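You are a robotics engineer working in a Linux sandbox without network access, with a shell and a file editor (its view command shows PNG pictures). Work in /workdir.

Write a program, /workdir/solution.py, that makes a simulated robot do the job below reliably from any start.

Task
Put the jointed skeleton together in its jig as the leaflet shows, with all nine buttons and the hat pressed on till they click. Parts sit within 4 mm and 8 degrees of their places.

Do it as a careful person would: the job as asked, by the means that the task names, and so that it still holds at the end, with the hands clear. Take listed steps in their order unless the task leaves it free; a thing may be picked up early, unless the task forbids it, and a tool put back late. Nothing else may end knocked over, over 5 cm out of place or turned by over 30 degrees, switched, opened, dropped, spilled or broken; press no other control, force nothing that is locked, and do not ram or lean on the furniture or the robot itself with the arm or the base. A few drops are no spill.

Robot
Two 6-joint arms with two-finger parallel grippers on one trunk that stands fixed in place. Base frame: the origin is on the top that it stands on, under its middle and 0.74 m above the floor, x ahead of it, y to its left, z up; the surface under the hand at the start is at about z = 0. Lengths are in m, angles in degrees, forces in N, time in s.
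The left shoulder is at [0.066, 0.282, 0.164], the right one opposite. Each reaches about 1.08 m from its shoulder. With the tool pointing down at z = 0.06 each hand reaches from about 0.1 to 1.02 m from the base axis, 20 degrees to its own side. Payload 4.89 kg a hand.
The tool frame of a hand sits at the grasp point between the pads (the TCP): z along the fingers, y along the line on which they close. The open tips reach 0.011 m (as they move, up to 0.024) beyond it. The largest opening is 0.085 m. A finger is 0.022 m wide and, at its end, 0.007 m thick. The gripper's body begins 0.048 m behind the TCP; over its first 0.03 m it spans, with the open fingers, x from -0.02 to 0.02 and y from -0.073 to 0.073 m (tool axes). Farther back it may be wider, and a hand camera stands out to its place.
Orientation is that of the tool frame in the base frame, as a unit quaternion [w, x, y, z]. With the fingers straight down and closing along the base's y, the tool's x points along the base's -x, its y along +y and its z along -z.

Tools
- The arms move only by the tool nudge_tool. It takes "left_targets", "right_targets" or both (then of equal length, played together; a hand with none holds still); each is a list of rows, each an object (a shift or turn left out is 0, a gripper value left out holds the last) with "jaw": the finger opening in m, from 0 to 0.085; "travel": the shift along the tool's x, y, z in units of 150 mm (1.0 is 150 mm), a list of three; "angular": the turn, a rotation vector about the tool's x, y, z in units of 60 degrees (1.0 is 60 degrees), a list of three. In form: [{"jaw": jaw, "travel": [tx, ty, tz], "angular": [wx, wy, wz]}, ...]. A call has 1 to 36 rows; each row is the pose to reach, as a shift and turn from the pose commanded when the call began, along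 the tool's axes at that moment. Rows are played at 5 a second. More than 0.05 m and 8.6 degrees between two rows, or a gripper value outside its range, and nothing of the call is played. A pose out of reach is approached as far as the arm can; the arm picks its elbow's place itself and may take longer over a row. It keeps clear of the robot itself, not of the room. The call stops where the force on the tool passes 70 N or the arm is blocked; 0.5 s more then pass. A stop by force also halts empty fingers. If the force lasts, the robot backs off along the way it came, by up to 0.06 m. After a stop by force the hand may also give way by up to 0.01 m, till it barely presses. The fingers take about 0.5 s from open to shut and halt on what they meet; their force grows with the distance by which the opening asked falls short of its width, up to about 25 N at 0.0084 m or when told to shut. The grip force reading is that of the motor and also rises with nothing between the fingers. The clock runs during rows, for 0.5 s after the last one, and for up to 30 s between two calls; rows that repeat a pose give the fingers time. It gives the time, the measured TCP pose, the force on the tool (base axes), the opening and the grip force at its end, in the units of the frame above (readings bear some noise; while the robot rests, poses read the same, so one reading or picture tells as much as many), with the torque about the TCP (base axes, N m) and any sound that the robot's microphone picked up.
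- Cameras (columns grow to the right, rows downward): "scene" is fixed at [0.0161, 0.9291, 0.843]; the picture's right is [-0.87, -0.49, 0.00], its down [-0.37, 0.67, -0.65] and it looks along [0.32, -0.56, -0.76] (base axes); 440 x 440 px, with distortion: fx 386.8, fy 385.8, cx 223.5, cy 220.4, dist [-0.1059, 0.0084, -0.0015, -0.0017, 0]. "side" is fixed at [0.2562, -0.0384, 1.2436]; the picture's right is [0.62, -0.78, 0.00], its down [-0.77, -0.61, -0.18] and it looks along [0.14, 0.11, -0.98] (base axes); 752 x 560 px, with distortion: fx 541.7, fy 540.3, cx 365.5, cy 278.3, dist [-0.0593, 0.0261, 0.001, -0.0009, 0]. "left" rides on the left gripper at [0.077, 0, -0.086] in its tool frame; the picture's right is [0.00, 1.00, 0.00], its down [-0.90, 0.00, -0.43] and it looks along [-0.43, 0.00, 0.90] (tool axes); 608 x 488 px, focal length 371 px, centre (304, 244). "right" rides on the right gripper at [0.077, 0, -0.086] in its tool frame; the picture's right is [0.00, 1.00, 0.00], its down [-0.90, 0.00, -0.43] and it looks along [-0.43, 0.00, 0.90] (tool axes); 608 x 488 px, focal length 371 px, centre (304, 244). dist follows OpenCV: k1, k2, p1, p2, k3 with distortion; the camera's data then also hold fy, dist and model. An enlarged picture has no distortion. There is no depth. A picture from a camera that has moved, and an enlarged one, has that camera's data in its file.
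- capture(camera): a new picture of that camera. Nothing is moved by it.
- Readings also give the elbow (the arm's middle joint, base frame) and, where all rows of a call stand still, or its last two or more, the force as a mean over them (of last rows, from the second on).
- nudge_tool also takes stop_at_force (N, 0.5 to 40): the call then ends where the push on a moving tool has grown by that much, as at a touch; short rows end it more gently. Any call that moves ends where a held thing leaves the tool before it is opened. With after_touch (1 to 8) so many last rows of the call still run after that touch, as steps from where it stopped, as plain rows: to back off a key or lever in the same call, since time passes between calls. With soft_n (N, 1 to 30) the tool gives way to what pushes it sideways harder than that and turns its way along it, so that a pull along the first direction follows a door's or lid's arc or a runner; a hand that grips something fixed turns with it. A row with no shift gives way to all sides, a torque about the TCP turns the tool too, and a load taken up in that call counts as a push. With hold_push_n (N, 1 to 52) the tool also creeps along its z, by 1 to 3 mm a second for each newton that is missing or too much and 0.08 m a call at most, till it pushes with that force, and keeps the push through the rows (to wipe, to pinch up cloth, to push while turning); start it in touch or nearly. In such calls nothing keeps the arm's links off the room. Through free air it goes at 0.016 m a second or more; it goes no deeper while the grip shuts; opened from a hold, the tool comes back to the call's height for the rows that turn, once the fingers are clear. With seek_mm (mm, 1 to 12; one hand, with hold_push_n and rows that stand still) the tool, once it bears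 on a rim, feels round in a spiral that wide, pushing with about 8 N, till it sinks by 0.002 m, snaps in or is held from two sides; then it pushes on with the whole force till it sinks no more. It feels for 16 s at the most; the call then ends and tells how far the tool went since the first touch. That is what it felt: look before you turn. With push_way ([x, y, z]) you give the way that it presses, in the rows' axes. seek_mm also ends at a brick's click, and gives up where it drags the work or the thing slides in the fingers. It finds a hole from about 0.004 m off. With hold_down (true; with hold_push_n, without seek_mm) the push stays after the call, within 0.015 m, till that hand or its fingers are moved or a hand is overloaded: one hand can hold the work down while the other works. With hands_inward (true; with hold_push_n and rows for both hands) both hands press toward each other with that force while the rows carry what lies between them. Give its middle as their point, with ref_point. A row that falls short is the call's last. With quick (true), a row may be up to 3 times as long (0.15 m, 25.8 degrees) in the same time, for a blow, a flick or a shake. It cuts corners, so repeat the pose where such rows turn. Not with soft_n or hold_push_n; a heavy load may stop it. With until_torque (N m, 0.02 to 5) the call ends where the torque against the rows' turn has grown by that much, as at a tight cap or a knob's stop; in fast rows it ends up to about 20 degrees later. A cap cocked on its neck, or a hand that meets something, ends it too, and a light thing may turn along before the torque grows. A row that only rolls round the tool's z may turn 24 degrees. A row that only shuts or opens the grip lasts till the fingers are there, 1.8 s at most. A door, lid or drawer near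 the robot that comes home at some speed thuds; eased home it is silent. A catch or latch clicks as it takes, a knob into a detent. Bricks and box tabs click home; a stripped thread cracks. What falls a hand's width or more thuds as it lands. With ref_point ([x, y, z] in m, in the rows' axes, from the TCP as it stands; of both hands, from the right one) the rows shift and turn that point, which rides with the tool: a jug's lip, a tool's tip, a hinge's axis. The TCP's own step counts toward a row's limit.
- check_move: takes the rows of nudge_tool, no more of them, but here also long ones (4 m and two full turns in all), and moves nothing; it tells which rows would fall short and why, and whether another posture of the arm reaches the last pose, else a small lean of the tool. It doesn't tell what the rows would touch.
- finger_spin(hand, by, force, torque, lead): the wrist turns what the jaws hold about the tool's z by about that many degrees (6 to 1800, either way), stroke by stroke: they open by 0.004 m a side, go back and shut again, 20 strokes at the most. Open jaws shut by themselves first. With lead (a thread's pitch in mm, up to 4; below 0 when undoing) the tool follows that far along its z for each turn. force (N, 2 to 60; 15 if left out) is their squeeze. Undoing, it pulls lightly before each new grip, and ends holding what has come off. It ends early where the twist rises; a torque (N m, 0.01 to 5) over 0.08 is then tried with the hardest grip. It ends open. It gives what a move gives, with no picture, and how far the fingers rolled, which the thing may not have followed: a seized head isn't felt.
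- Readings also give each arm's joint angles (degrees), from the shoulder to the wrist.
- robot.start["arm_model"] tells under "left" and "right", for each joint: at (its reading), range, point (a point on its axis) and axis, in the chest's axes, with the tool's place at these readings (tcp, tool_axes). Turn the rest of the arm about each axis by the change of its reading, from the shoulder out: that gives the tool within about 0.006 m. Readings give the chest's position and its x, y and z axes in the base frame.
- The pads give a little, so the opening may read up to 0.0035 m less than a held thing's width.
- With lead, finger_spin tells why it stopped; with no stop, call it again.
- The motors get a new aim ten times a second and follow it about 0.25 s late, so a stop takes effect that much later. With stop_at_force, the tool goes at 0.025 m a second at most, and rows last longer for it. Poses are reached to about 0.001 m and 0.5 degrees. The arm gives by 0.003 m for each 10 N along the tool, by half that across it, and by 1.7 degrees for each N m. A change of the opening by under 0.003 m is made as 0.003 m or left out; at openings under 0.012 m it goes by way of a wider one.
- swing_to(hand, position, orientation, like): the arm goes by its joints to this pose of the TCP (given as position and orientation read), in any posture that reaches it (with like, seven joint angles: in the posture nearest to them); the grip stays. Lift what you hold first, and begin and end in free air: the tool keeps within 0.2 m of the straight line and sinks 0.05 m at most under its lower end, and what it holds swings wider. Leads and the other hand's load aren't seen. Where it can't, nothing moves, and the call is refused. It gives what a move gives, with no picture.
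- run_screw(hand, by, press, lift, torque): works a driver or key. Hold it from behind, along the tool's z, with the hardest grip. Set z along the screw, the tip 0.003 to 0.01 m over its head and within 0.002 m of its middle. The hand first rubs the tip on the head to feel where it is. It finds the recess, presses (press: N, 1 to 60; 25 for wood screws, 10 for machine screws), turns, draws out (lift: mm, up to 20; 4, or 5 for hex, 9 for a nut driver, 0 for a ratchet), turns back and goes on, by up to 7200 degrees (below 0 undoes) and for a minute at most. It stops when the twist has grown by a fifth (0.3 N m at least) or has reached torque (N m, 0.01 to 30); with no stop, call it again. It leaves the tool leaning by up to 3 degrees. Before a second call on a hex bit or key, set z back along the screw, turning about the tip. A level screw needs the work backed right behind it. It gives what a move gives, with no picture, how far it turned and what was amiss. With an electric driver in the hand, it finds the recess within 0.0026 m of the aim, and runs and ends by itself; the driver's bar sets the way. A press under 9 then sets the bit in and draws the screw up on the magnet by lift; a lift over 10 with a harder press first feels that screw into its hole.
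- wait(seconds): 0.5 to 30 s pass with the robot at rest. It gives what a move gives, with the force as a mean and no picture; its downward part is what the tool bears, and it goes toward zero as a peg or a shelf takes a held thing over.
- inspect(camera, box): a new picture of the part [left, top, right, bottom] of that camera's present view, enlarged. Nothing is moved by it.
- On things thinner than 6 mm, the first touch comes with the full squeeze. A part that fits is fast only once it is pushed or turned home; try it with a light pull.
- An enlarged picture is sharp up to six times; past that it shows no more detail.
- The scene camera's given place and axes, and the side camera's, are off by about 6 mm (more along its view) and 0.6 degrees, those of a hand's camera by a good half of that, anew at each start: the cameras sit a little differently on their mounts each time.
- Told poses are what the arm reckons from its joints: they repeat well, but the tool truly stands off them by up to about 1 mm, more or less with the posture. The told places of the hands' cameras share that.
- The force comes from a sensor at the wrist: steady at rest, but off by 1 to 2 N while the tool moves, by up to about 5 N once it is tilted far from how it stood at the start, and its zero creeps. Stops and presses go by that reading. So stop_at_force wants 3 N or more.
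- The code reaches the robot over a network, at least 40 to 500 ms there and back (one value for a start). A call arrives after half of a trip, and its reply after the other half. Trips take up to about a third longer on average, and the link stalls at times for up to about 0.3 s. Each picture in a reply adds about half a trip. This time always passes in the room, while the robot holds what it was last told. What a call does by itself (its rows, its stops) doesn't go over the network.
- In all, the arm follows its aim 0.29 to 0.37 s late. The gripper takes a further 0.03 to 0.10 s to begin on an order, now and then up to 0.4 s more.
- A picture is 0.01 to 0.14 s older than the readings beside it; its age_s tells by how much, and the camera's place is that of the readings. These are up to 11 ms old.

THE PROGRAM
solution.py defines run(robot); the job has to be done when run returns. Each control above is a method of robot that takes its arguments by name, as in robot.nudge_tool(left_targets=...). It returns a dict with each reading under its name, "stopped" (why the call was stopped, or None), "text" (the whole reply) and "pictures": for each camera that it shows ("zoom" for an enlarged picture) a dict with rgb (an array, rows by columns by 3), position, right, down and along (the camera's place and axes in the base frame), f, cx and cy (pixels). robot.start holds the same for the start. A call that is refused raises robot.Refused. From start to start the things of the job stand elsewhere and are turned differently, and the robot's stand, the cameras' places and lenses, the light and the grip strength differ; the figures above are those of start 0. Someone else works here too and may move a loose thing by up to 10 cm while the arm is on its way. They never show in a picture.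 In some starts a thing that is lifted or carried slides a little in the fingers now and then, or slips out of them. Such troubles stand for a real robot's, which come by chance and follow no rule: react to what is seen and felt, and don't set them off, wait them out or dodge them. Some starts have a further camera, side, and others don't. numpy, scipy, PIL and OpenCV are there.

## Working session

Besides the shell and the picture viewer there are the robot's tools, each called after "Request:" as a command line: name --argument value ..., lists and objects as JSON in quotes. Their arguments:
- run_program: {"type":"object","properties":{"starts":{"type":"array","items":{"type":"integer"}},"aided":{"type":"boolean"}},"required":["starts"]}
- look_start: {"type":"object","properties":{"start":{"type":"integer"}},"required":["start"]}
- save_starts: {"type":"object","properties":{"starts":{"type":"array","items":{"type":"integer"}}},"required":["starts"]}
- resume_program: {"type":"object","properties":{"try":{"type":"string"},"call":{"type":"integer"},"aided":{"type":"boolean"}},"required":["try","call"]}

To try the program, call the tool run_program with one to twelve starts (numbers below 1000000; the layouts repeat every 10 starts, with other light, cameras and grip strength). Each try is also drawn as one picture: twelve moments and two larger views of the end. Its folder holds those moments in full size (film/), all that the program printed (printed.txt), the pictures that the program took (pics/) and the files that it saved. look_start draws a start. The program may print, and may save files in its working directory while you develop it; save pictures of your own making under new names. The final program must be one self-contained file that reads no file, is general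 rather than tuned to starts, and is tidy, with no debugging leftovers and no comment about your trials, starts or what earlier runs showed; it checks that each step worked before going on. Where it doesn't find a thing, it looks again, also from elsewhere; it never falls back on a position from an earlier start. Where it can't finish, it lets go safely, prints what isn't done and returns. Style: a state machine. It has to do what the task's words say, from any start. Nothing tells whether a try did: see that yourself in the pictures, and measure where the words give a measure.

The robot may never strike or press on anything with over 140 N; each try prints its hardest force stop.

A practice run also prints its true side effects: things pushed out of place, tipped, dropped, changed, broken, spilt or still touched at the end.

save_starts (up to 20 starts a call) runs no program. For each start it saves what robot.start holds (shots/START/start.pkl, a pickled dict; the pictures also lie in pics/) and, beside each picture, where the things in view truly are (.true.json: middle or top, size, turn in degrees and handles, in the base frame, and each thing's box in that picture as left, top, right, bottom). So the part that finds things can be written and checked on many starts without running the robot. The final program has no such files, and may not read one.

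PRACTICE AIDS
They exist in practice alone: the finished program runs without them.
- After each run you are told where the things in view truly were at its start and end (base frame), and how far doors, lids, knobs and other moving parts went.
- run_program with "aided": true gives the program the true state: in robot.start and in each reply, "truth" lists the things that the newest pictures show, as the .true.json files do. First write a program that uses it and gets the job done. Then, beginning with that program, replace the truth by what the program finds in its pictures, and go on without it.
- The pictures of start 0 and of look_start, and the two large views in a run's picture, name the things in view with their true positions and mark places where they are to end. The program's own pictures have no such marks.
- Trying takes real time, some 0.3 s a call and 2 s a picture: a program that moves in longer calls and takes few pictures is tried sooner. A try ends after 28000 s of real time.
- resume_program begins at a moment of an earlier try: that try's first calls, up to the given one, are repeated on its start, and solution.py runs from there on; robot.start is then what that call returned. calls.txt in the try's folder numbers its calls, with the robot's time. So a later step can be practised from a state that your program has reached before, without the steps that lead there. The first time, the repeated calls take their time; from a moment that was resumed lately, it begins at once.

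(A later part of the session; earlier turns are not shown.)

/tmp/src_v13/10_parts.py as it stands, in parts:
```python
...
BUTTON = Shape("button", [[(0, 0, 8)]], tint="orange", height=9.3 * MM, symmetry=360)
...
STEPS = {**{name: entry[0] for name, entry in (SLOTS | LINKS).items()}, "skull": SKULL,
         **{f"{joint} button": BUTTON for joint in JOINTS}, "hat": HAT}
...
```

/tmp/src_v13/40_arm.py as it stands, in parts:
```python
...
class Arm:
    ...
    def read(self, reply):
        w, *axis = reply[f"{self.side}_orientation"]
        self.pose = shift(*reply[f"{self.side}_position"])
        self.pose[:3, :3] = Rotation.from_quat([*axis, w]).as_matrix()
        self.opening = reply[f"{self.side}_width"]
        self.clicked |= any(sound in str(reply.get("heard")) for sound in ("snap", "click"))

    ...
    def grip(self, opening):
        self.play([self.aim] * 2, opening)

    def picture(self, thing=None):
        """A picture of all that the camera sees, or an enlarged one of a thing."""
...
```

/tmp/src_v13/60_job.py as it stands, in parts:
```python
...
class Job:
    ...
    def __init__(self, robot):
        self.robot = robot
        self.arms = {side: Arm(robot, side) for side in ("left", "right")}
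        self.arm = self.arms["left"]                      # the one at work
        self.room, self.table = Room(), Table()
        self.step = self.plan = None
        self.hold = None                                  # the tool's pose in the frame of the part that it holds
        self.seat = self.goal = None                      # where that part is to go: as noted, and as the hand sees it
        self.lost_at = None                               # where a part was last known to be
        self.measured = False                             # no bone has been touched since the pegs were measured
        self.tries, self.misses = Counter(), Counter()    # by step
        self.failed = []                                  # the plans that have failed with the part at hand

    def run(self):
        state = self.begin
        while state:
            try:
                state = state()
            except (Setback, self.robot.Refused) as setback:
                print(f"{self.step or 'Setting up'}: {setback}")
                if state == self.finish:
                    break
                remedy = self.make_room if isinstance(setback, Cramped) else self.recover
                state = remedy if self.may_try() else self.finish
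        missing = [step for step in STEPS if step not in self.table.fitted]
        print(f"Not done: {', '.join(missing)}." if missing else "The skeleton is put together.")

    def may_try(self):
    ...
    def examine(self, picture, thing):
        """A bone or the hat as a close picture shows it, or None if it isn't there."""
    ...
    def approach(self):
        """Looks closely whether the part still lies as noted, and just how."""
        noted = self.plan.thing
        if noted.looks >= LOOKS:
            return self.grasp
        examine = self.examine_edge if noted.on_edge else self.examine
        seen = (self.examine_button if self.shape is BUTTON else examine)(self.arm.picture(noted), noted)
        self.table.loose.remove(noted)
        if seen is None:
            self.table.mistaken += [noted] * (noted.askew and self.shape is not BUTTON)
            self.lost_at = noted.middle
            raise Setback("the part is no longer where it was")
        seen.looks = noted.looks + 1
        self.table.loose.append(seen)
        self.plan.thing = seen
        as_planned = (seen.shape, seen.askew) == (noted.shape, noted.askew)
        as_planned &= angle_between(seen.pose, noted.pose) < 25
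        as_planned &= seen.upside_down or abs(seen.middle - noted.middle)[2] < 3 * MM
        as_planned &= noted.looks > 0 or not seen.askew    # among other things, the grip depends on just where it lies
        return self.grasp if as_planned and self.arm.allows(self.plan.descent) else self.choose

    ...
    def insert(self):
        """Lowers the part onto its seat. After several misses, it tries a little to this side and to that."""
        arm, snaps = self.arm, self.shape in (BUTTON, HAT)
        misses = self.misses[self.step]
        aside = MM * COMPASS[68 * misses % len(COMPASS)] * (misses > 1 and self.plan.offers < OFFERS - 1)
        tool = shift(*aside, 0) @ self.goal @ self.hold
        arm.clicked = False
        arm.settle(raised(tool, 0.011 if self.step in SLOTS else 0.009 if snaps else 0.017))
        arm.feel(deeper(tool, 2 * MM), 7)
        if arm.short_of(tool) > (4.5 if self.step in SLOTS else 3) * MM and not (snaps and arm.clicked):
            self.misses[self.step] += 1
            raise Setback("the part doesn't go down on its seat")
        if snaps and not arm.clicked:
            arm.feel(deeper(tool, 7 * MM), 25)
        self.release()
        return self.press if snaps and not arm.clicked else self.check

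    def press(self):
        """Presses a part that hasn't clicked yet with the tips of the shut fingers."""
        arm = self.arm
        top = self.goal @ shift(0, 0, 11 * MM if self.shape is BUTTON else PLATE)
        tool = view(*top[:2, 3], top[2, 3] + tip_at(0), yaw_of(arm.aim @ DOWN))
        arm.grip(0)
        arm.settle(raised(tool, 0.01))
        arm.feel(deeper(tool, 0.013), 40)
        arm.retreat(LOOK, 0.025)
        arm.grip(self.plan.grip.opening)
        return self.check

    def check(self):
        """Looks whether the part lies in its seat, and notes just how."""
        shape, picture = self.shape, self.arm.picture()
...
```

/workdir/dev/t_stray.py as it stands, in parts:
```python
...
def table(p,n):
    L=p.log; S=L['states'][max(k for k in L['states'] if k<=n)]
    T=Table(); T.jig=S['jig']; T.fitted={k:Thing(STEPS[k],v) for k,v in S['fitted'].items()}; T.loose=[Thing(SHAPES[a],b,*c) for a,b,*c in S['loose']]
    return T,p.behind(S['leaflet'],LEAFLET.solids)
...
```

View /tmp/g.png

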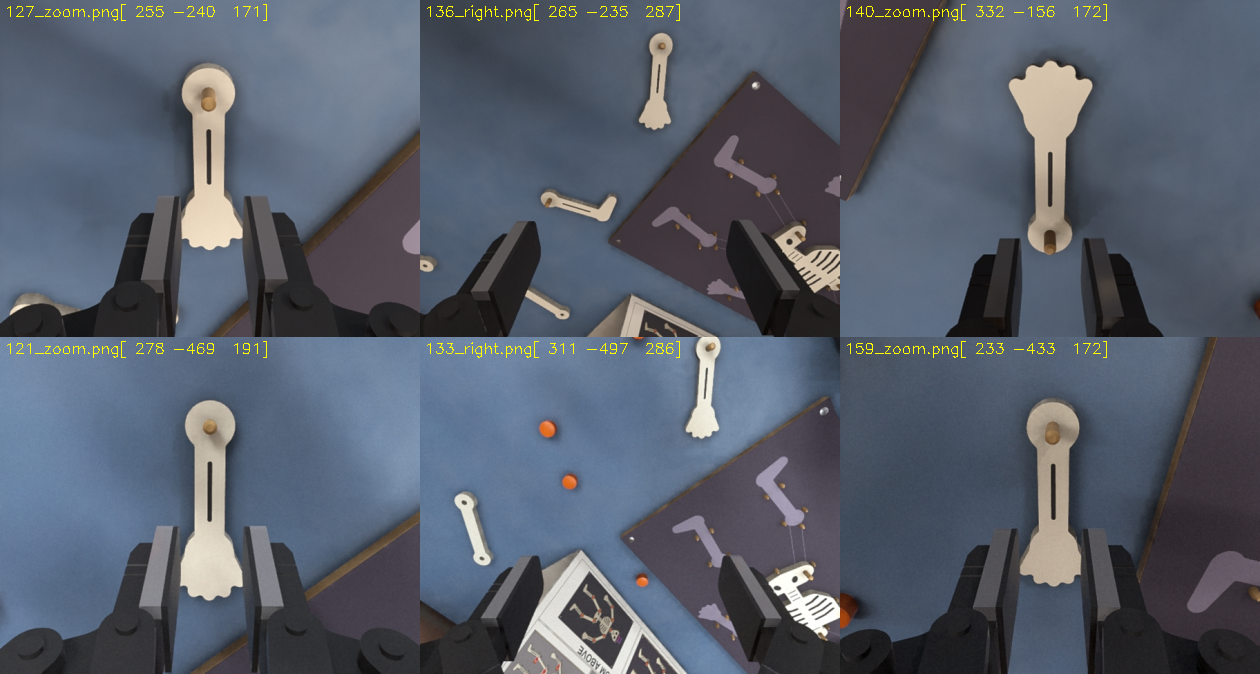

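```bash
cd /workdir && python3 - <<'EOF'
def sub(f,a,b,n=1):
    s=open(f).read(); assert s.count(a)>=1,(f,a); open(f,'w').write(s.replace(a,b,n))
sub('src/60_job.py','''        arm.grip(self.plan.grip.opening)
        return self.check
''','''        arm.grip(self.plan.grip.opening)
        if not arm.clicked:
            self.silent.append(self.step)
        return self.check
''')
sub('src/60_job.py','''        self.failed = []                                  # the plans that have failed with the part at hand
''','''        self.failed = []                                  # the plans that have failed with the part at hand
        self.silent = []                                  # the steps whose parts didn't click, even when pressed hard
''')
sub('src/60_job.py','''        missing = [step for step in STEPS if step not in self.table.fitted]
''','''        missing = [step for step in STEPS if step not in self.table.fitted]
        missing += [f"the click of the {step}" for step in self.table.fitted if step in self.silent]
''')
sub('src/60_job.py','''        arm.clicked = False
''','''        arm.clicked = False
        self.silent.discard(self.step)
''')
sub('src/60_job.py','self.silent.append(self.step)','self.silent.add(self.step)')
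sub('src/60_job.py','self.silent = []   ','self.silent = set()')
sub('src/60_job.py','''        examine = self.examine_edge if noted.on_edge else self.examine
        seen = (self.examine_button if self.shape is BUTTON else examine)(self.arm.picture(noted), noted)
''','''        examine = self.examine_button if self.shape is BUTTON else self.examine_edge if noted.on_edge else self.examine
        seen = examine(self.arm.picture(noted), noted)
''')
EOF
awk 'length>120' src/*.py; diff -r /tmp/src_v11 src | grep '^>' | cut -c3-
```

```text
def edge_of(tint, height, wall):
    """The upper edge of a part that stands on its lower one, with its face towards u."""
    edge = Shape("edge", [pair(3.9, 25, 0.1) + pair(3.9, -25, 0.1)], tint, height * MM, symmetry=2)
    edge.wall, edge.turned = wall * MM, shift(edge.height / 2, 0, 2 * MM) @ turn("y", -30)
    return edge


EDGES = dict.fromkeys([*BACKS, UPPER_ARM, THIGH], edge_of("pale", 17.5, 13.6)) | {HAT: edge_of("purple", 36, 36)}

    @property
    def on_edge(self):
        return self.shape in EDGES.values()
    def sign_of_peg(self, pose):
        """How clearly a peg sticks out along u from a bone that stands on its edge."""
        u, v = np.meshgrid(np.arange(9, 16) * MM, np.arange(-66, 67) * MM)
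        points = apply(pose, np.dstack([u, v, 0 * u + 0.011]))
        profile = np.median(np.log(self.sample(self.rgb, points) + 10), 1)
        profile[self.shows(points).mean(1) < 0.7] = np.nan
        before, middle, after = profile[:-12], profile[6:-6], profile[12:]
        bump = np.minimum(np.linalg.norm(middle - before, axis=1), np.linalg.norm(middle - after, axis=1))
        return np.nan_to_num(bump - np.linalg.norm(before - after, axis=1)).max()

    def sign_of_band(self, pose):
        """How clearly the hat, as it stands on its edge, shows its orange band on the side of u."""
        v, z = np.meshgrid(np.arange(-10, 11) * MM, np.arange(4, 33) * MM)
        profile = np.median(self.sample(self.tints["warm"], apply(pose, np.dstack([0 * v + PLATE / 2, v, z]))), 1)
        return (profile.max() - np.median(profile)) * (apply(inverse(pose), self.camera[:3, 3])[0] > 0.015)

        return thing.shape.tint == HAT.tint or yellower > (0.4 if thing.shape is BUTTON else 0.13)
GRIPS.update({edge: [grip for v in (0, 10, -10, 20, -20)
                     for grip in grips_at(0, v, [0], 8, True, height=0.6 * edge.height / MM, cost=abs(v) / 10)]
              for edge in EDGES.values()})
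        self.mistaken = []                                # strays that a closer look didn't bear out
        ways = [TOPPLED_BUTTON, UPTURNED_BUTTON] if shape is BUTTON else [BACKS.get(shape), EDGES.get(shape)]
        return [thing for thing in self.loose if thing.shape in (shape, *ways)]
    def floor_at(self, place):
        """The height of the table, the jig or the fitted part that a thing would rest on at a place."""
        return max([0, *(thing.middle[2] for thing in (self.plate, *self.fitted.values()) if thing.gap(place) < 0)])

        """Adds a part that has come to lie on the jig, askew on something else, upside down or on its edge."""
        passes = [(shapes, alike, 0.55 if shape is BUTTON else 0.7)]
        passes += [(shapes, apart, 0.8)] * (apart != alike)                   # on the rib cage it shows by its shadow
        passes += [([EDGES[shape]], apart, 0.7)] if shape in EDGES else []
        for shapes, known, trust in passes:
        errors = sum(other.shape is thing.shape and other.gap(thing.middle) < 0.015 for other in self.mistaken)
        if errors > 1 or not -3 * MM < thing.middle[2] - thing.shape.height < 0.04:
            return False
        if thing.on_edge:
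            on_bone = any(other.gap(thing.outline).min() < 0 for other in self.fitted.values())
            return tilt_of(thing.pose) < 16 and (picture.has_colour(thing) or on_bone)
        if thing.upside_down and tilt_of(thing.pose) < 6:
        self.silent = set()                               # the steps whose parts didn't click, even when pressed hard
        missing += [f"the click of the {step}" for step in self.table.fitted if step in self.silent]
    def examine_edge(self, picture, thing):
        """A part that stands on its edge as close pictures show it, or None if it isn't there."""
        if thing.looks:
            return replace(thing)
        others = self.from_above(thing) or self.from_aside(thing)
        fits = [picture.fit(thing.shape, levelled(thing.pose, floor), ASKEW, 6 * MM, others)
                for floor in (0, JIG_TOP, JIG_TOP + PLATE, JIG_TOP + 2 * PLATE)]
        seen = max(fits, key=lambda fit: fit.match)
        if seen.match < 0.42 or seen.pose[2, 3] < self.table.floor_at(seen.middle) - 6 * MM:
            return None
        poses = [levelled(seen.pose, max(seen.pose[2, 3], 0)) @ turn("z", yaw) for yaw in (0, 180)]
        sign = Picture.sign_of_band if self.shape is HAT else Picture.sign_of_peg
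        pose = max(poses, key=lambda pose: sum(sign(each, pose) for each in (picture, *others)))
        return Thing(thing.shape, pose, askew=True)

        examine = self.examine_button if self.shape is BUTTON else self.examine_edge if noted.on_edge else self.examine
            self.table.mistaken += [noted] * (noted.askew and self.shape is not BUTTON)
        arm, on_edge = self.arm, self.plan.thing.on_edge
        for things in self.table.free_spots(THIGH if on_edge else self.shape, arm.pose):
                self.lost_at = things[best].middle
                if on_edge:                               # it leans on the lower finger, which is close to the table
                    self.release()
                    return self.look_nearby
                self.hold = None
        self.silent.discard(self.step)
        if not arm.clicked:
            self.silent.add(self.step)
```

```bash
cd /workdir && diff -r src /tmp/src_v13; cat build.sh; wc -l src/*.py; cmp solution.py /tmp/solution_v13.py && echo same
```

```text
diff -r src/60_job.py /tmp/src_v13/60_job.py
67d66
<         self.silent = set()                               # the steps whose parts didn't click, even when pressed hard
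81d79
<         missing += [f"the click of the {step}" for step in self.table.fitted if step in self.silent]
433,434c431,432
<         examine = self.examine_button if self.shape is BUTTON else self.examine_edge if noted.on_edge else self.examine
<         seen = examine(self.arm.picture(noted), noted)
---
>         examine = self.examine_edge if noted.on_edge else self.examine
>         seen = (self.examine_button if self.shape is BUTTON else examine)(self.arm.picture(noted), noted)
557d554
<         self.silent.discard(self.step)
578,579d574
<         if not arm.clicked:
<             self.silent.add(self.step)
#!/bin/sh
cd /workdir
if [ "$1" = final ]; then cat src/*.py > solution.py; else cat src/*.py dev/debug.py $1 > solution.py; fi
python3 -c "import ast;ast.parse(open('/workdir/solution.py').read())" && wc -l solution.py
   92 src/00_head.py
  201 src/10_parts.py
  302 src/20_vision.py
  168 src/30_model.py
  139 src/40_arm.py
   84 src/50_grips.py
  169 src/55_table.py
  636 src/60_job.py
 1791 total
same
```

```bash
cd /workdir && cat src/60_job.py
```

```text
# ---------------------------------------------------------------- the job

def view(x, y, z, yaw, pitch=0):
    return flat(x, y, z, yaw) @ turn("y", pitch) @ DOWN


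def mirrored(side, pose):
    mirror = mirror_of(side)
    return pose * mirror * mirror[:, None]


JIG_SEARCH = [view(0.36, y, 0.42, 0, 15) for y in (0.05, -0.2, 0.25)]
JIG_VIEWS = [(90, -90, 0.34, 0), (50, -60, 0.13, 0), (0, -60, 0.14, 90), (10, -130, 0.14, -90), (-50, -120, 0.13, 180),
             (-40, -80, 0.3, 180)]                        # u, v, height and yaw, from the jig's origin
OVERVIEWS = [(0, -115, 0.24, 0), (0, -115, 0.24, 180)]
SURVEY = [view(0.2, 0.17, 0.36, -140, 10), view(0.5, 0.53, 0.38, 0, 5), view(0.36, 0.46, 0.38, 165, 5)]
SECOND_SURVEY = [view(0.58, 0.3, 0.38, 45, 5), view(0.4, 0.64, 0.3, 10, 10), view(0.27, 0.66, 0.3, 150, 0),
                 view(0.26, 0.16, 0.32, -160, 5), view(0.56, 0.05, 0.38, 0, 10), view(0.36, 0.2, 0.34, 20, 10)]
LOOK, CARRY = 0.06, 0.048                                 # heights for a look at a part, and of a carried part
DETOUR = 8                                                # the cost of setting a part aside to take it anew
OFFERS = 3                                                # how often a part is offered to its seat in one grip
LOOKS = 3                                                 # how often a part is examined before it is taken as noted
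FUMBLES = 3                                               # how many grips may fail before the part is pushed elsewhere
TRIES = 40                                                # fresh starts and setbacks, for each step


@dataclass(eq=False)
class Plan:
    thing: Thing
    arm: Arm
    grip: Grip
    idle: np.ndarray                                      # the posture in which the other arm waits
    offers: int                                           # those that are left; with none, the part is set aside
    cost: float

    @property
    def tool(self):
        return self.thing.pose @ self.grip.hold

    @property
    def descent(self):
        return [raised(self.tool, height) for height in np.linspace(LOOK, 0, 6)]


def tightness(spare):
    """The cost of having only so much room to spare."""
    return np.interp(spare, (0, 3 * MM, AMPLE), (20, 10, 0), left=np.inf)


class Job:
    """The state machine. Each state is a method that returns the next state, or None at the end."""

    def __init__(self, robot):
        self.robot = robot
        self.arms = {side: Arm(robot, side) for side in ("left", "right")}
        self.arm = self.arms["left"]                      # the one at work
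        self.room, self.table = Room(), Table()
        self.step = self.plan = None
        self.hold = None                                  # the tool's pose in the frame of the part that it holds
        self.seat = self.goal = None                      # where that part is to go: as noted, and as the hand sees it
        self.lost_at = None                               # where a part was last known to be
        self.measured = False                             # no bone has been touched since the pegs were measured
        self.tries, self.misses = Counter(), Counter()    # by step
        self.failed = []                                  # the plans that have failed with the part at hand
        self.silent = set()                               # the steps whose parts didn't click, even when pressed hard

    def run(self):
        state = self.begin
        while state:
            try:
                state = state()
            except (Setback, self.robot.Refused) as setback:
                print(f"{self.step or 'Setting up'}: {setback}")
                if state == self.finish:
                    break
                remedy = self.make_room if isinstance(setback, Cramped) else self.recover
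                state = remedy if self.may_try() else self.finish
        missing = [step for step in STEPS if step not in self.table.fitted]
        missing += [f"the click of the {step}" for step in self.table.fitted if step in self.silent]
        print(f"Not done: {', '.join(missing)}." if missing else "The skeleton is put together.")

    def may_try(self):
        self.tries[self.step] += 1 if self.step else TRIES // 4
        return self.tries[self.step] < TRIES

    @property
    def shape(self):
        return STEPS[self.step]

    @property
    def height(self):
        """How high the part is carried. The rib cage may droop in the fingers."""
        return CARRY + 0.02 * (self.shape is RIB_CAGE)

    def lift_from(self, pose):
        return max(self.height - pose[2, 3], 0.026)

    @property
    def load(self):
        """The held part as balls in the tool's frame."""
        if self.hold is None:
            return None
        shape = self.plan.thing.shape
        centres = apply(inverse(self.hold), shape.rim[::20] - (0, 0, shape.height / 2))
        return np.c_[centres, np.full(len(centres), 0.012)]

    # ------------------------------------------------------------ getting about

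    def other(self, arm):
        return self.arms[opposite(arm.side)]

    def travel(self, arm, pose, opening=None, then=()):
        """Takes a hand to a pose, if the robot allows a way there and on through further poses. Tells if it does."""
        goal, idle = posture_of(arm.side, pose), self.other(arm).posture
        for poses in self.room.routes(arm.side, arm.posture, goal, idle, self.load):
            if arm.allows([*poses, *then]):
                arm.follow(poses, opening)
                return True
            if then and arm.allows(poses):
                break
        return False

    def rest(self, arm, posture=RESTS[0]):
        there = np.abs((arm.posture - posture) / (2, 0.01, 0.01, 3, 3, 3)).max() < 1
        return there or self.travel(arm, Figure(arm.side, posture).tool[0])

    def clear_way(self, arm, idle=RESTS[0]):
        """Sends the other arm to wait in a posture. If this arm stands in its way, it draws back first."""
        return self.rest(self.other(arm), idle) or self.rest(arm) and self.rest(self.other(arm), idle)

    def spare(self, arm, tools, idle=RESTS[0], load=None):
        """The least clearance over each series of tool poses (the last axis of poses)."""
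        postures = posture_of(arm.side, tools.reshape(-1, 4, 4))
        return self.room.clearance(arm.side, postures, idle, load).reshape(tools.shape[:-2]).min(-1)

    # ------------------------------------------------------------ looking

    def look_from(self, arm, pose):
        """A picture from a pose, or None if the hand can't get there."""
        if self.spare(arm, pose[None]) < 0 or not self.clear_way(arm) or not self.travel(arm, pose, 0.085):
            return None
        self.arm = arm
        return arm.picture()

    def over_jig(self, u, v, height, yaw):
        return view(*apply(self.table.jig, (u * MM, v * MM, 0))[:2], height, yaw)

    def views_over(self, arm, place):
        """A low and a high pose from which a hand can see a place, as far as there is room for them."""
        away = place[:2] - BASE[:2] * mirror_of(arm.side)[:2]
        x, y = place[:2] + away * (np.clip(np.linalg.norm(away), 0.3, 0.8) / np.linalg.norm(away) - 1)
        for height, yaws in ((0.2, (0, 45, -45, 90, -90)), (0.3, (180, 135, -135, 90, -90))):
            poses = [view(x, y, height, yaw_of(arm.aim @ DOWN) + yaw) for yaw in yaws]
            yield from [pose for pose in poses if self.spare(arm, pose[None]) > AMPLE / 2][:1]

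    def beside_leaflet(self, picture):
        return picture.behind(self.room.leaflet, LEAFLET.solids)

    def look_round(self, arm, pose, shapes=KIT):
        """Notes what can be seen from a pose. Enlarged pictures are exposed anew, so they show what glare hides."""
        picture = self.look_from(arm, pose)
        if picture is None:
            return None
        picture = self.beside_leaflet(picture)
        self.table.note(picture, shapes)
        glare = picture.behind_things([self.table.plate]).glare()
        for _ in range(6):
            density = cv2.blur(np.float32(glare), (130, 130), borderType=cv2.BORDER_CONSTANT)
            _, most, _, (column, row) = cv2.minMaxLoc(cv2.GaussianBlur(density, (0, 0), 10))
            if most < 0.08:
                break
            self.table.note(self.beside_leaflet(arm.enlarge(column, row, 95)), shapes)
            glare[max(row - 60, 0):row + 60, max(column - 75, 0):column + 75] = 0
        return picture

    def look_for_part(self, arm, pose):
        """Tells whether one more part for the present step can be seen from a pose."""
        known = len(self.table.lying(self.shape))
        picture = self.look_round(arm, pose, [self.shape])
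        if picture and len(self.table.lying(self.shape)) <= known:
            self.table.note_stray(picture, self.shape)
        return len(self.table.lying(self.shape)) > known

    def pictures_from(self, poses, thing):
        """Close pictures of a thing from some poses, after which the hand comes back; none if there's no room."""
        arm, here = self.arm, self.arm.aim
        if self.spare(arm, np.array(poses), self.plan.idle) < 0 or not self.travel(arm, poses[0], then=poses[1:]):
            return []
        pictures = [arm.picture(thing)]
        for pose in poses[1:]:
            arm.follow(arm.line(pose, 0.02))
            pictures.append(arm.picture(thing))
        if not self.travel(arm, here):
            raise Setback("there is no clear way back")
        return pictures

    def from_aside(self, thing):
        """One picture leaves the height and tilt of a part in doubt. This gives a second, if there is room for it."""
        one_side, other_side = (self.arm.aim @ shift(0, way, 0) for way in (0.05, -0.05))
        return self.pictures_from([one_side], thing) or self.pictures_from([other_side], thing)

    def from_above(self, thing):
        """Two pictures from nearly straight above, where least is hidden, if there is room for them."""
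        for yaw in (0, 90, -90, 180):
            above = view(*thing.middle + (0, 0, 0.075), yaw_of(self.arm.aim @ DOWN) + yaw)
            if pictures := self.pictures_from([above @ shift(-0.06, way, 0) for way in (0.03, -0.03)], thing):
                return pictures
        return []

    def examine(self, picture, thing):
        """A bone or the hat as a close picture shows it, or None if it isn't there."""
        seen = level = picture.fit(thing.shape, levelled(thing.pose), LEVEL, 5 * MM)
        askew = picture.fit(thing.shape, thing.pose, ASKEW, 6 * MM)
        if askew.match > level.match + 0.15 or thing.askew and askew.pose[2, 3] > 4 * MM:
            if not thing.upside_down:
                others = self.from_aside(thing)
                fits = [picture.fit(thing.shape, shift(0, 0, rise) @ thing.pose, ASKEW, 6 * MM, others)
                        for rise in (0, -0.01, 0.01)]
                askew = picture.fit(thing.shape, max(fits, key=lambda fit: fit.match).pose, ASKEW, 2 * MM, others)
            seen = askew
        if seen.match < 0.74 or seen.share < 0.3:
            return None
        if self.shape is FOREARM:
            level.shape = askew.shape = BACKS[FOREARM] if picture.shows_back(seen) else FOREARM
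        if seen.upside_down or seen.outline[:, 2].max() > seen.shape.height + 3.5 * MM:
            return replace(askew, askew=True)
        return replace(seen, pose=levelled(seen.pose))

    def examine_edge(self, picture, thing):
        """A part that stands on its edge as close pictures show it, or None if it isn't there."""
        if thing.looks:
            return replace(thing)
        others = self.from_above(thing) or self.from_aside(thing)
        fits = [picture.fit(thing.shape, levelled(thing.pose, floor), ASKEW, 6 * MM, others)
                for floor in (0, JIG_TOP, JIG_TOP + PLATE, JIG_TOP + 2 * PLATE)]
        seen = max(fits, key=lambda fit: fit.match)
        if seen.match < 0.42 or seen.pose[2, 3] < self.table.floor_at(seen.middle) - 6 * MM:
            return None
        poses = [levelled(seen.pose, max(seen.pose[2, 3], 0)) @ turn("z", yaw) for yaw in (0, 180)]
        sign = Picture.sign_of_band if self.shape is HAT else Picture.sign_of_peg
        pose = max(poses, key=lambda pose: sum(sign(each, pose) for each in (picture, *others)))
        return Thing(thing.shape, pose, askew=True)

    def examine_button(self, picture, thing):
        """A button as close pictures show it, or None if it isn't there."""
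        if thing.askew and thing.looks:
            end = thing.pose @ shift(0, 5.5 * MM, 8 * MM) @ turn("x", -90)
            swapped = thing.shape is TOPPLED_BUTTON and self.plan.grip is RIGHTING and picture.shows_hole(end)
            return replace(thing, pose=thing.pose @ turn("z", 180 * swapped))
        yaw = yaw_of(thing.pose)
        level = picture.fit(BUTTON, levelled(thing.pose), LEVEL, 5 * MM)
        if level.match > 0.9 and not thing.askew and not picture.shows_hole(level.pose @ shift(0, 0, 11 * MM)):
            return Thing(BUTTON, flat(*level.pose[:2, 3], 0, yaw))
        others = [other for other in self.table.things if other is not thing and other.shape.tint != "pale"]
        pictures = self.from_above(thing) or [picture, *self.from_aside(thing)]
        body = tumbled_button([each.behind_things(others) for each in pictures], thing.middle)
        if body is None:
            return None
        (x, y, z), axis = body[:3, 3], body[:3, 2]
        if axis[2] < 0.7:
            yaw += wrap(2 * (np.degrees(np.arctan2(axis[1], axis[0])) - 90 - yaw)) / 2
            return Thing(TOPPLED_BUTTON, flat(x, y, max(z - 8 * MM, 0), yaw), askew=True)
        if pictures[0].shows_hole(body @ shift(0, 0, 5.5 * MM)):
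            return Thing(UPTURNED_BUTTON, flat(x, y, max(z - 6 * MM, 0), yaw_of(self.arm.aim) - 90), askew=True)
        perched = bool(z > 9 * MM)
        return Thing(BUTTON, flat(x, y, z - 6 * MM if perched else 0, yaw), askew=perched)

    # ------------------------------------------------------------ planning

    def plans_for(self, thing, grips=None):
        """The ways to take a thing."""
        grips = grips or GRIPS[thing.shape]
        holds = np.array([grip.hold for grip in grips])
        tools = thing.pose @ holds
        series = np.stack([raised(tools, height) for height in (0, LOOK / 3, LOOK)], 1)
        costs = np.interp(self.table.crowding(thing, grips) / MM, (-12, -1, 3), (80, 8, 0))
        hidden = [apply(inverse(hold), thing.shape.middle)[0] < -0.025 for hold in holds]      # by the fingers
        costs += [grip.cost + 3 * unseen for grip, unseen in zip(grips, hidden)]
        fits = np.array([grip.direct for grip in grips])
        seated = np.array(self.table.seats(self.step))[None] @ holds[fits][:, None]
        seated = np.stack([seated, raised(seated, self.height)], 2)
        plans = []
        for arm in self.arms.values():
            postures = posture_of(arm.side, tools)
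            effort = np.abs(postures[:, 5]) / 200 + postures[:, 1] + (arm is not self.arm)
< truncated lines 288-355 >
...       edges += [picture.table_edge() for picture in pictures if picture]
        self.room.wall = min(filter(None, edges), default=self.room.wall)
        for arm in (self.arm, self.other(self.arm)):
            for pose in SECOND_SURVEY:
                if not self.table.complete:
                    self.look_round(arm, mirrored(arm.side, pose))
        return self.choose

    def choose(self):
        """Takes up the next step of the leaflet, and brings a hand over a part for it."""
        self.plan = None
        self.step = next((step for step in STEPS if step not in self.table.fitted), None)
        if self.step is None or not self.may_try():
            return self.finish
        if self.step not in SLOTS and not self.measured:
            return self.measure
        things = self.table.lying(self.shape)
        stuck = len(self.failed) > FUMBLES and all(self.table.plate.gap(thing.middle) > 0 for thing in things)
        plans = [] if stuck else [plan for thing in things for plan in self.plans_for(thing)]
        for plan in sorted(plans, key=lambda plan: (not plan.thing.askew, plan.cost))[:40]:
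            if self.take_up(plan):
                return self.approach
        return self.shove if things else self.search

    def shove(self):
        """Pushes a part that can't be gripped where it lies to a better place, with the shut fingers."""
        thing = max(self.table.lying(self.shape), key=lambda thing: thing.askew)
        fumbled, self.failed = len(self.failed) > FUMBLES, []
        for behind, there in sorted(self.table.shoves(thing), key=lambda shove: self.cost_of(shove[1])):
            way = there.pose @ inverse(thing.pose)
            for plan in sorted(self.plans_for(behind, PUSHES), key=lambda plan: plan.cost)[:6]:
                arm, end = plan.arm, way @ plan.tool
                if plan.cost < 30 and self.spare(arm, end[None], plan.idle) > 0 and self.take_up(plan, [end]):
                    self.table.loose.remove(thing)
                    self.lost_at = there.middle
                    arm.grip(0)
                    arm.feel(plan.tool, 6, 4 * MM)
                    arm.play(arm.line(way @ arm.aim, 5 * MM), stop_at_force=10)
                    arm.retreat(LOOK)
                    return self.look_nearby
        return self.choose if fumbled else self.search

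    def measure(self):
        """Measures the fitted bones against each other, and so their pegs."""
        self.measured = True
        for arm in (self.arm, self.other(self.arm)):
            for place in OVERVIEWS:
                picture = self.look_from(arm, self.over_jig(*place))
                if picture:
                    self.table.remeasure(picture)
                    return self.choose
        return self.choose

    def search(self):
        """Looks from further places until a part for the step shows."""
        for arm in (self.arm, self.other(self.arm)):
            poses = [self.over_jig(*place) for place in OVERVIEWS]
            poses += [mirrored(arm.side, pose) for pose in SURVEY + SECOND_SURVEY]
            if any(self.look_for_part(arm, pose) for pose in poses):
                return self.choose
        print(f"{self.step}: no part for it is found within reach")
        return self.finish

    def look_nearby(self):
        """Looks for a part that has been moved or has slipped, from over its last place."""
        place, self.lost_at = self.lost_at, None
        first = self.other(self.arm) if place[1] * mirror_of(self.arm.side)[1] < -0.2 else self.arm
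        for arm in (first, self.other(first)):
            poses = list(self.views_over(arm, place))
            if any(self.look_for_part(arm, pose) for pose in poses) or len(poses) > 1:
                break
        return self.choose

    def approach(self):
        """Looks closely whether the part still lies as noted, and just how."""
        noted = self.plan.thing
        if noted.looks >= LOOKS:
            return self.grasp
        examine = self.examine_button if self.shape is BUTTON else self.examine_edge if noted.on_edge else self.examine
        seen = examine(self.arm.picture(noted), noted)
        self.table.loose.remove(noted)
        if seen is None:
            self.table.mistaken += [noted] * (noted.askew and self.shape is not BUTTON)
            self.lost_at = noted.middle
            raise Setback("the part is no longer where it was")
        seen.looks = noted.looks + 1
        self.table.loose.append(seen)
        self.plan.thing = seen
        as_planned = (seen.shape, seen.askew) == (noted.shape, noted.askew)
        as_planned &= angle_between(seen.pose, noted.pose) < 25
        as_planned &= seen.upside_down or abs(seen.middle - noted.middle)[2] < 3 * MM
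        as_planned &= noted.looks > 0 or not seen.askew    # among other things, the grip depends on just where it lies
        return self.grasp if as_planned and self.arm.allows(self.plan.descent) else self.choose

    def grasp(self):
        arm, plan, tool = self.arm, self.plan, self.plan.tool
        doubt = 2 * MM if plan.thing.askew else 0
        arm.settle(raised(tool, plan.thing.shape.height + 3 * MM + doubt))
        arm.feel(deeper(tool, doubt), 6, 2.5 * MM)
        self.table.loose.remove(plan.thing)
        self.lost_at = plan.thing.middle
        if arm.short_of(tool) > 3 * MM + doubt:
            raise Setback("the fingers met something on the way down")
        arm.grip(0)
        if not -4.5 * MM < arm.opening - plan.grip.width < 2 * MM:
            raise Setback("the fingers didn't close on the part")
        along, _, depth = (inverse(tool) @ arm.pose)[:3, 3]
        self.hold, self.lost_at = plan.grip.hold @ shift(along, 0, depth), None
        self.table.vacated += [plan.thing] * (not plan.thing.askew)
        lift = self.lift_from(plan.thing.pose)           # from among other things, it has to go straight up
        arm.follow(arm.line(shift(0, 0, lift) @ arm.aim if plan.thing.askew else raised(arm.aim, lift), 0.015))
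        return self.set_aside if not plan.offers else self.turn_over if plan.thing.upside_down else self.carry

    def turn_over(self):
        """Turns a part that lay the wrong way up, sets it on the table and lets it tip the rest of the way."""
        arm, on_edge = self.arm, self.plan.thing.on_edge
        self.plan.offers = 0
        standing = self.plan.thing.shape.turned @ self.hold
        self.travel(arm, shift(0, 0, 0.07) @ arm.aim)
        for things in self.table.free_spots(THIGH if on_edge else self.shape, arm.pose):
            tools = np.array([thing.pose for thing in things]) @ standing
            series = np.stack([shift(0, 0, rise) @ tools for rise in (0.06, 0.01)], 1)
            spare = self.spare(arm, series, self.plan.idle, self.load)
            best = np.argmax(spare)
            if spare[best] > 0.7 * AMPLE and self.travel(arm, series[best, 0], then=[tools[best]]):
                arm.play(arm.line(shift(0, 0, -5 * MM) @ tools[best], 3 * MM), stop_at_force=3)
                self.lost_at = things[best].middle
                if on_edge:                               # it leans on the lower finger, which is close to the table
                    self.release()
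                    return self.look_nearby
                arm.grip(0.05)
                self.hold = None
                arm.follow(arm.line(series[best, 0], 0.02))
                return self.look_nearby
        return self.set_aside

    def set_aside(self):
        """Lays the held part on a free spot, from which it can be taken in a grip that suits the jig."""
        arm = self.arm
        self.plan.offers, self.failed = 0, [self.plan]
        for roomy in (True, False):
            for things in self.table.free_spots(self.plan.thing.shape, arm.pose @ inverse(self.hold)):
                tools = np.array([thing.pose for thing in things]) @ self.hold
                series = np.stack([raised(tools, self.height), tools], 1)
                costs = tightness(self.spare(arm, series, self.plan.idle, self.load))
                best = np.argmin(costs + np.abs(posture_of(arm.side, tools)[:, 5] - arm.posture[5]) / 400)
                if costs[best] == np.inf or roomy and self.cost_of(things[best]) >= DETOUR:
                    continue
                if self.travel(arm, series[best, 0], then=[tools[best]]):
                    arm.follow(arm.line(raised(tools[best], 0.02), 0.015))
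                    arm.feel(deeper(tools[best], 8 * MM), 3, 2.5 * MM)
                    self.table.loose.append(things[best])
                    self.release()
                    return self.choose
        self.plan.offers = int(self.plan.grip.direct and not self.plan.thing.upside_down)
        raise Setback("there is no free spot on the table")

    def release(self):
        self.arm.grip(self.arm.opening + 2 * PLAY)
        self.hold = None
        self.arm.retreat(LOOK, 0.025)

    def carry(self):
        """Takes the part over its seat."""
        arm, seats = self.arm, self.table.seats(self.step)
        self.plan.offers -= 1
        tools = np.array(seats) @ self.hold
        series = np.stack([raised(tools, self.lift_from(seats[0])), tools], 1)
        costs = tightness(self.spare(arm, series, self.plan.idle, self.load))
        for i in np.argsort(costs + np.abs(posture_of(arm.side, tools)[:, 5] - arm.posture[5]) / 40):
            if costs[i] < np.inf and self.travel(arm, series[i, 0], then=[tools[i]]):
                self.seat = seats[i]
                return self.sight
        self.plan.offers = 0
        raise Setback("there is no clear way to the jig")

    def sight(self):
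        """Measures how the part lies in the fingers, and where its seat is."""
        arm, shape = self.arm, self.shape
        picture = arm.picture()
        freedom = np.array([2, 2, 0.3, 1, 1, 0.1] if shape is BUTTON else [3, 3, 0.4, 8, 8, 20]) * MM
        fit = picture.fit_or_askew if shape.tint == "pale" else picture.fit
        expected = arm.pose @ inverse(self.hold)
        held = fit(shape, expected, freedom, 3 * MM)
        if tilt_of(held.pose) > 6 and self.step in SLOTS:  # it hangs from the fingers, and swings back when set down
            pinch = shift(*self.plan.grip.place, PLATE / 2)
            held.pose = levelled(held.pose @ pinch, (expected @ pinch)[2, 3]) @ inverse(pinch)
        picky = self.tries[self.step] < 3                 # later on, a new grip would hardly be better
        if held.match < (0.65 if picky else 0.3) or tilt_of(held.pose) > (2 if picky and self.step not in SLOTS else 6):
            self.plan.offers = 0
            raise Setback("the part doesn't lie right in the fingers")
        self.hold = inverse(held.pose) @ arm.pose
        self.goal = self.table.offset(picture.behind_things([held])) @ self.seat
        return self.insert

    def insert(self):
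        """Lowers the part onto its seat. After several misses, it tries a little to this side and to that."""
        arm, snaps = self.arm, self.shape in (BUTTON, HAT)
        misses = self.misses[self.step]
        aside = MM * COMPASS[68 * misses % len(COMPASS)] * (misses > 1 and self.plan.offers < OFFERS - 1)
        tool = shift(*aside, 0) @ self.goal @ self.hold
        arm.clicked = False
        self.silent.discard(self.step)
        arm.settle(raised(tool, 0.011 if self.step in SLOTS else 0.009 if snaps else 0.017))
        arm.feel(deeper(tool, 2 * MM), 7)
        if arm.short_of(tool) > (4.5 if self.step in SLOTS else 3) * MM and not (snaps and arm.clicked):
            self.misses[self.step] += 1
            raise Setback("the part doesn't go down on its seat")
        if snaps and not arm.clicked:
            arm.feel(deeper(tool, 7 * MM), 25)
        self.release()
        return self.press if snaps and not arm.clicked else self.check

    def press(self):
        """Presses a part that hasn't clicked yet with the tips of the shut fingers."""
        arm = self.arm
        top = self.goal @ shift(0, 0, 11 * MM if self.shape is BUTTON else PLATE)
        tool = view(*top[:2, 3], top[2, 3] + tip_at(0), yaw_of(arm.aim @ DOWN))
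        arm.grip(0)
        arm.settle(raised(tool, 0.01))
        arm.feel(deeper(tool, 0.013), 40)
        arm.retreat(LOOK, 0.025)
        arm.grip(self.plan.grip.opening)
        if not arm.clicked:
            self.silent.add(self.step)
        return self.check

    def check(self):
        """Looks whether the part lies in its seat, and notes just how."""
        shape, picture = self.shape, self.arm.picture()
        offset = self.table.offset(picture.behind(self.seat, shape.solids))
        free = picture.fit(shape, offset @ self.seat, np.array([3, 3, 2, 30, 30, 50]) * MM, 3 * MM)
        pose = inverse(offset) @ picture.fit(shape, offset @ self.seat, SEATED, 3 * MM).pose
        there = free.match > (0.74 if shape.tint == "pale" else 0.6)
        there = there and distance(pose, self.seat) < 3 * MM and tilt_of(free.pose) < 3
        if not there and not (self.arm.clicked and shape in (BUTTON, HAT)):
            self.lost_at = self.seat[:3, 3]
            raise Setback("the part isn't in its place")
        self.table.fitted[self.step] = Thing(shape, levelled(pose, self.seat[2, 3]) if there else self.seat)
        self.measured &= shape is BUTTON and len(self.table.fitted) < len(STEPS) - 1
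        self.failed = []
        return self.choose

    def make_room(self):
        """Sends the other arm as far out of the way as it goes."""
        if self.rest(self.other(self.arm), RESTS[-1]) and self.plan:
            self.plan.idle = RESTS[-1]
        return self.recover

    def recover(self):
        """Gets the hand clear after a setback. A part still held is offered again or laid down, a lost one sought."""
        arm, plan = self.arm, self.plan
        if self.step is None:
            return self.begin
        if plan is None:
            return self.choose
        if self.hold is not None:
            self.measured = False
            arm.grip(0)
            part = arm.pose @ inverse(self.hold)
            if arm.opening > plan.grip.width / 2:
                arm.retreat(max(self.height - part[2, 3], 0))
                return self.carry if plan.offers else self.set_aside
            self.hold, self.lost_at = None, apply(part, self.shape.middle)
        self.failed.append(plan)
        self.plan = None
        if arm.pose[2, 3] < 0.075:
            arm.grip(max(arm.opening + PLAY, plan.grip.opening))
            arm.retreat(LOOK)
        return self.choose if self.lost_at is None else self.look_nearby

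    def finish(self):
        """Lets go of what may still be held, and takes both hands clear."""
        if self.hold is not None:
            self.arm.feel(raised(self.arm.aim, -(self.arm.pose @ inverse(self.hold))[2, 3]), 4)
            self.release()
        for arm in (self.arm, self.other(self.arm)):
            self.rest(arm)


def run(robot):
    Job(robot).run()
```

```bash
cd /workdir && ./build.sh final && python3 -m pyflakes solution.py 2>/dev/null; grep -n "open(\|pickle\|np.load\|imwrite\|truth\|DEBUG" solution.py; awk 'length>120' solution.py | wc -l; cp solution.py /tmp/solution_v14.py; rm -rf /tmp/src_v14; cp -r src /tmp/src_v14
```

```text
1791 solution.py
0
```

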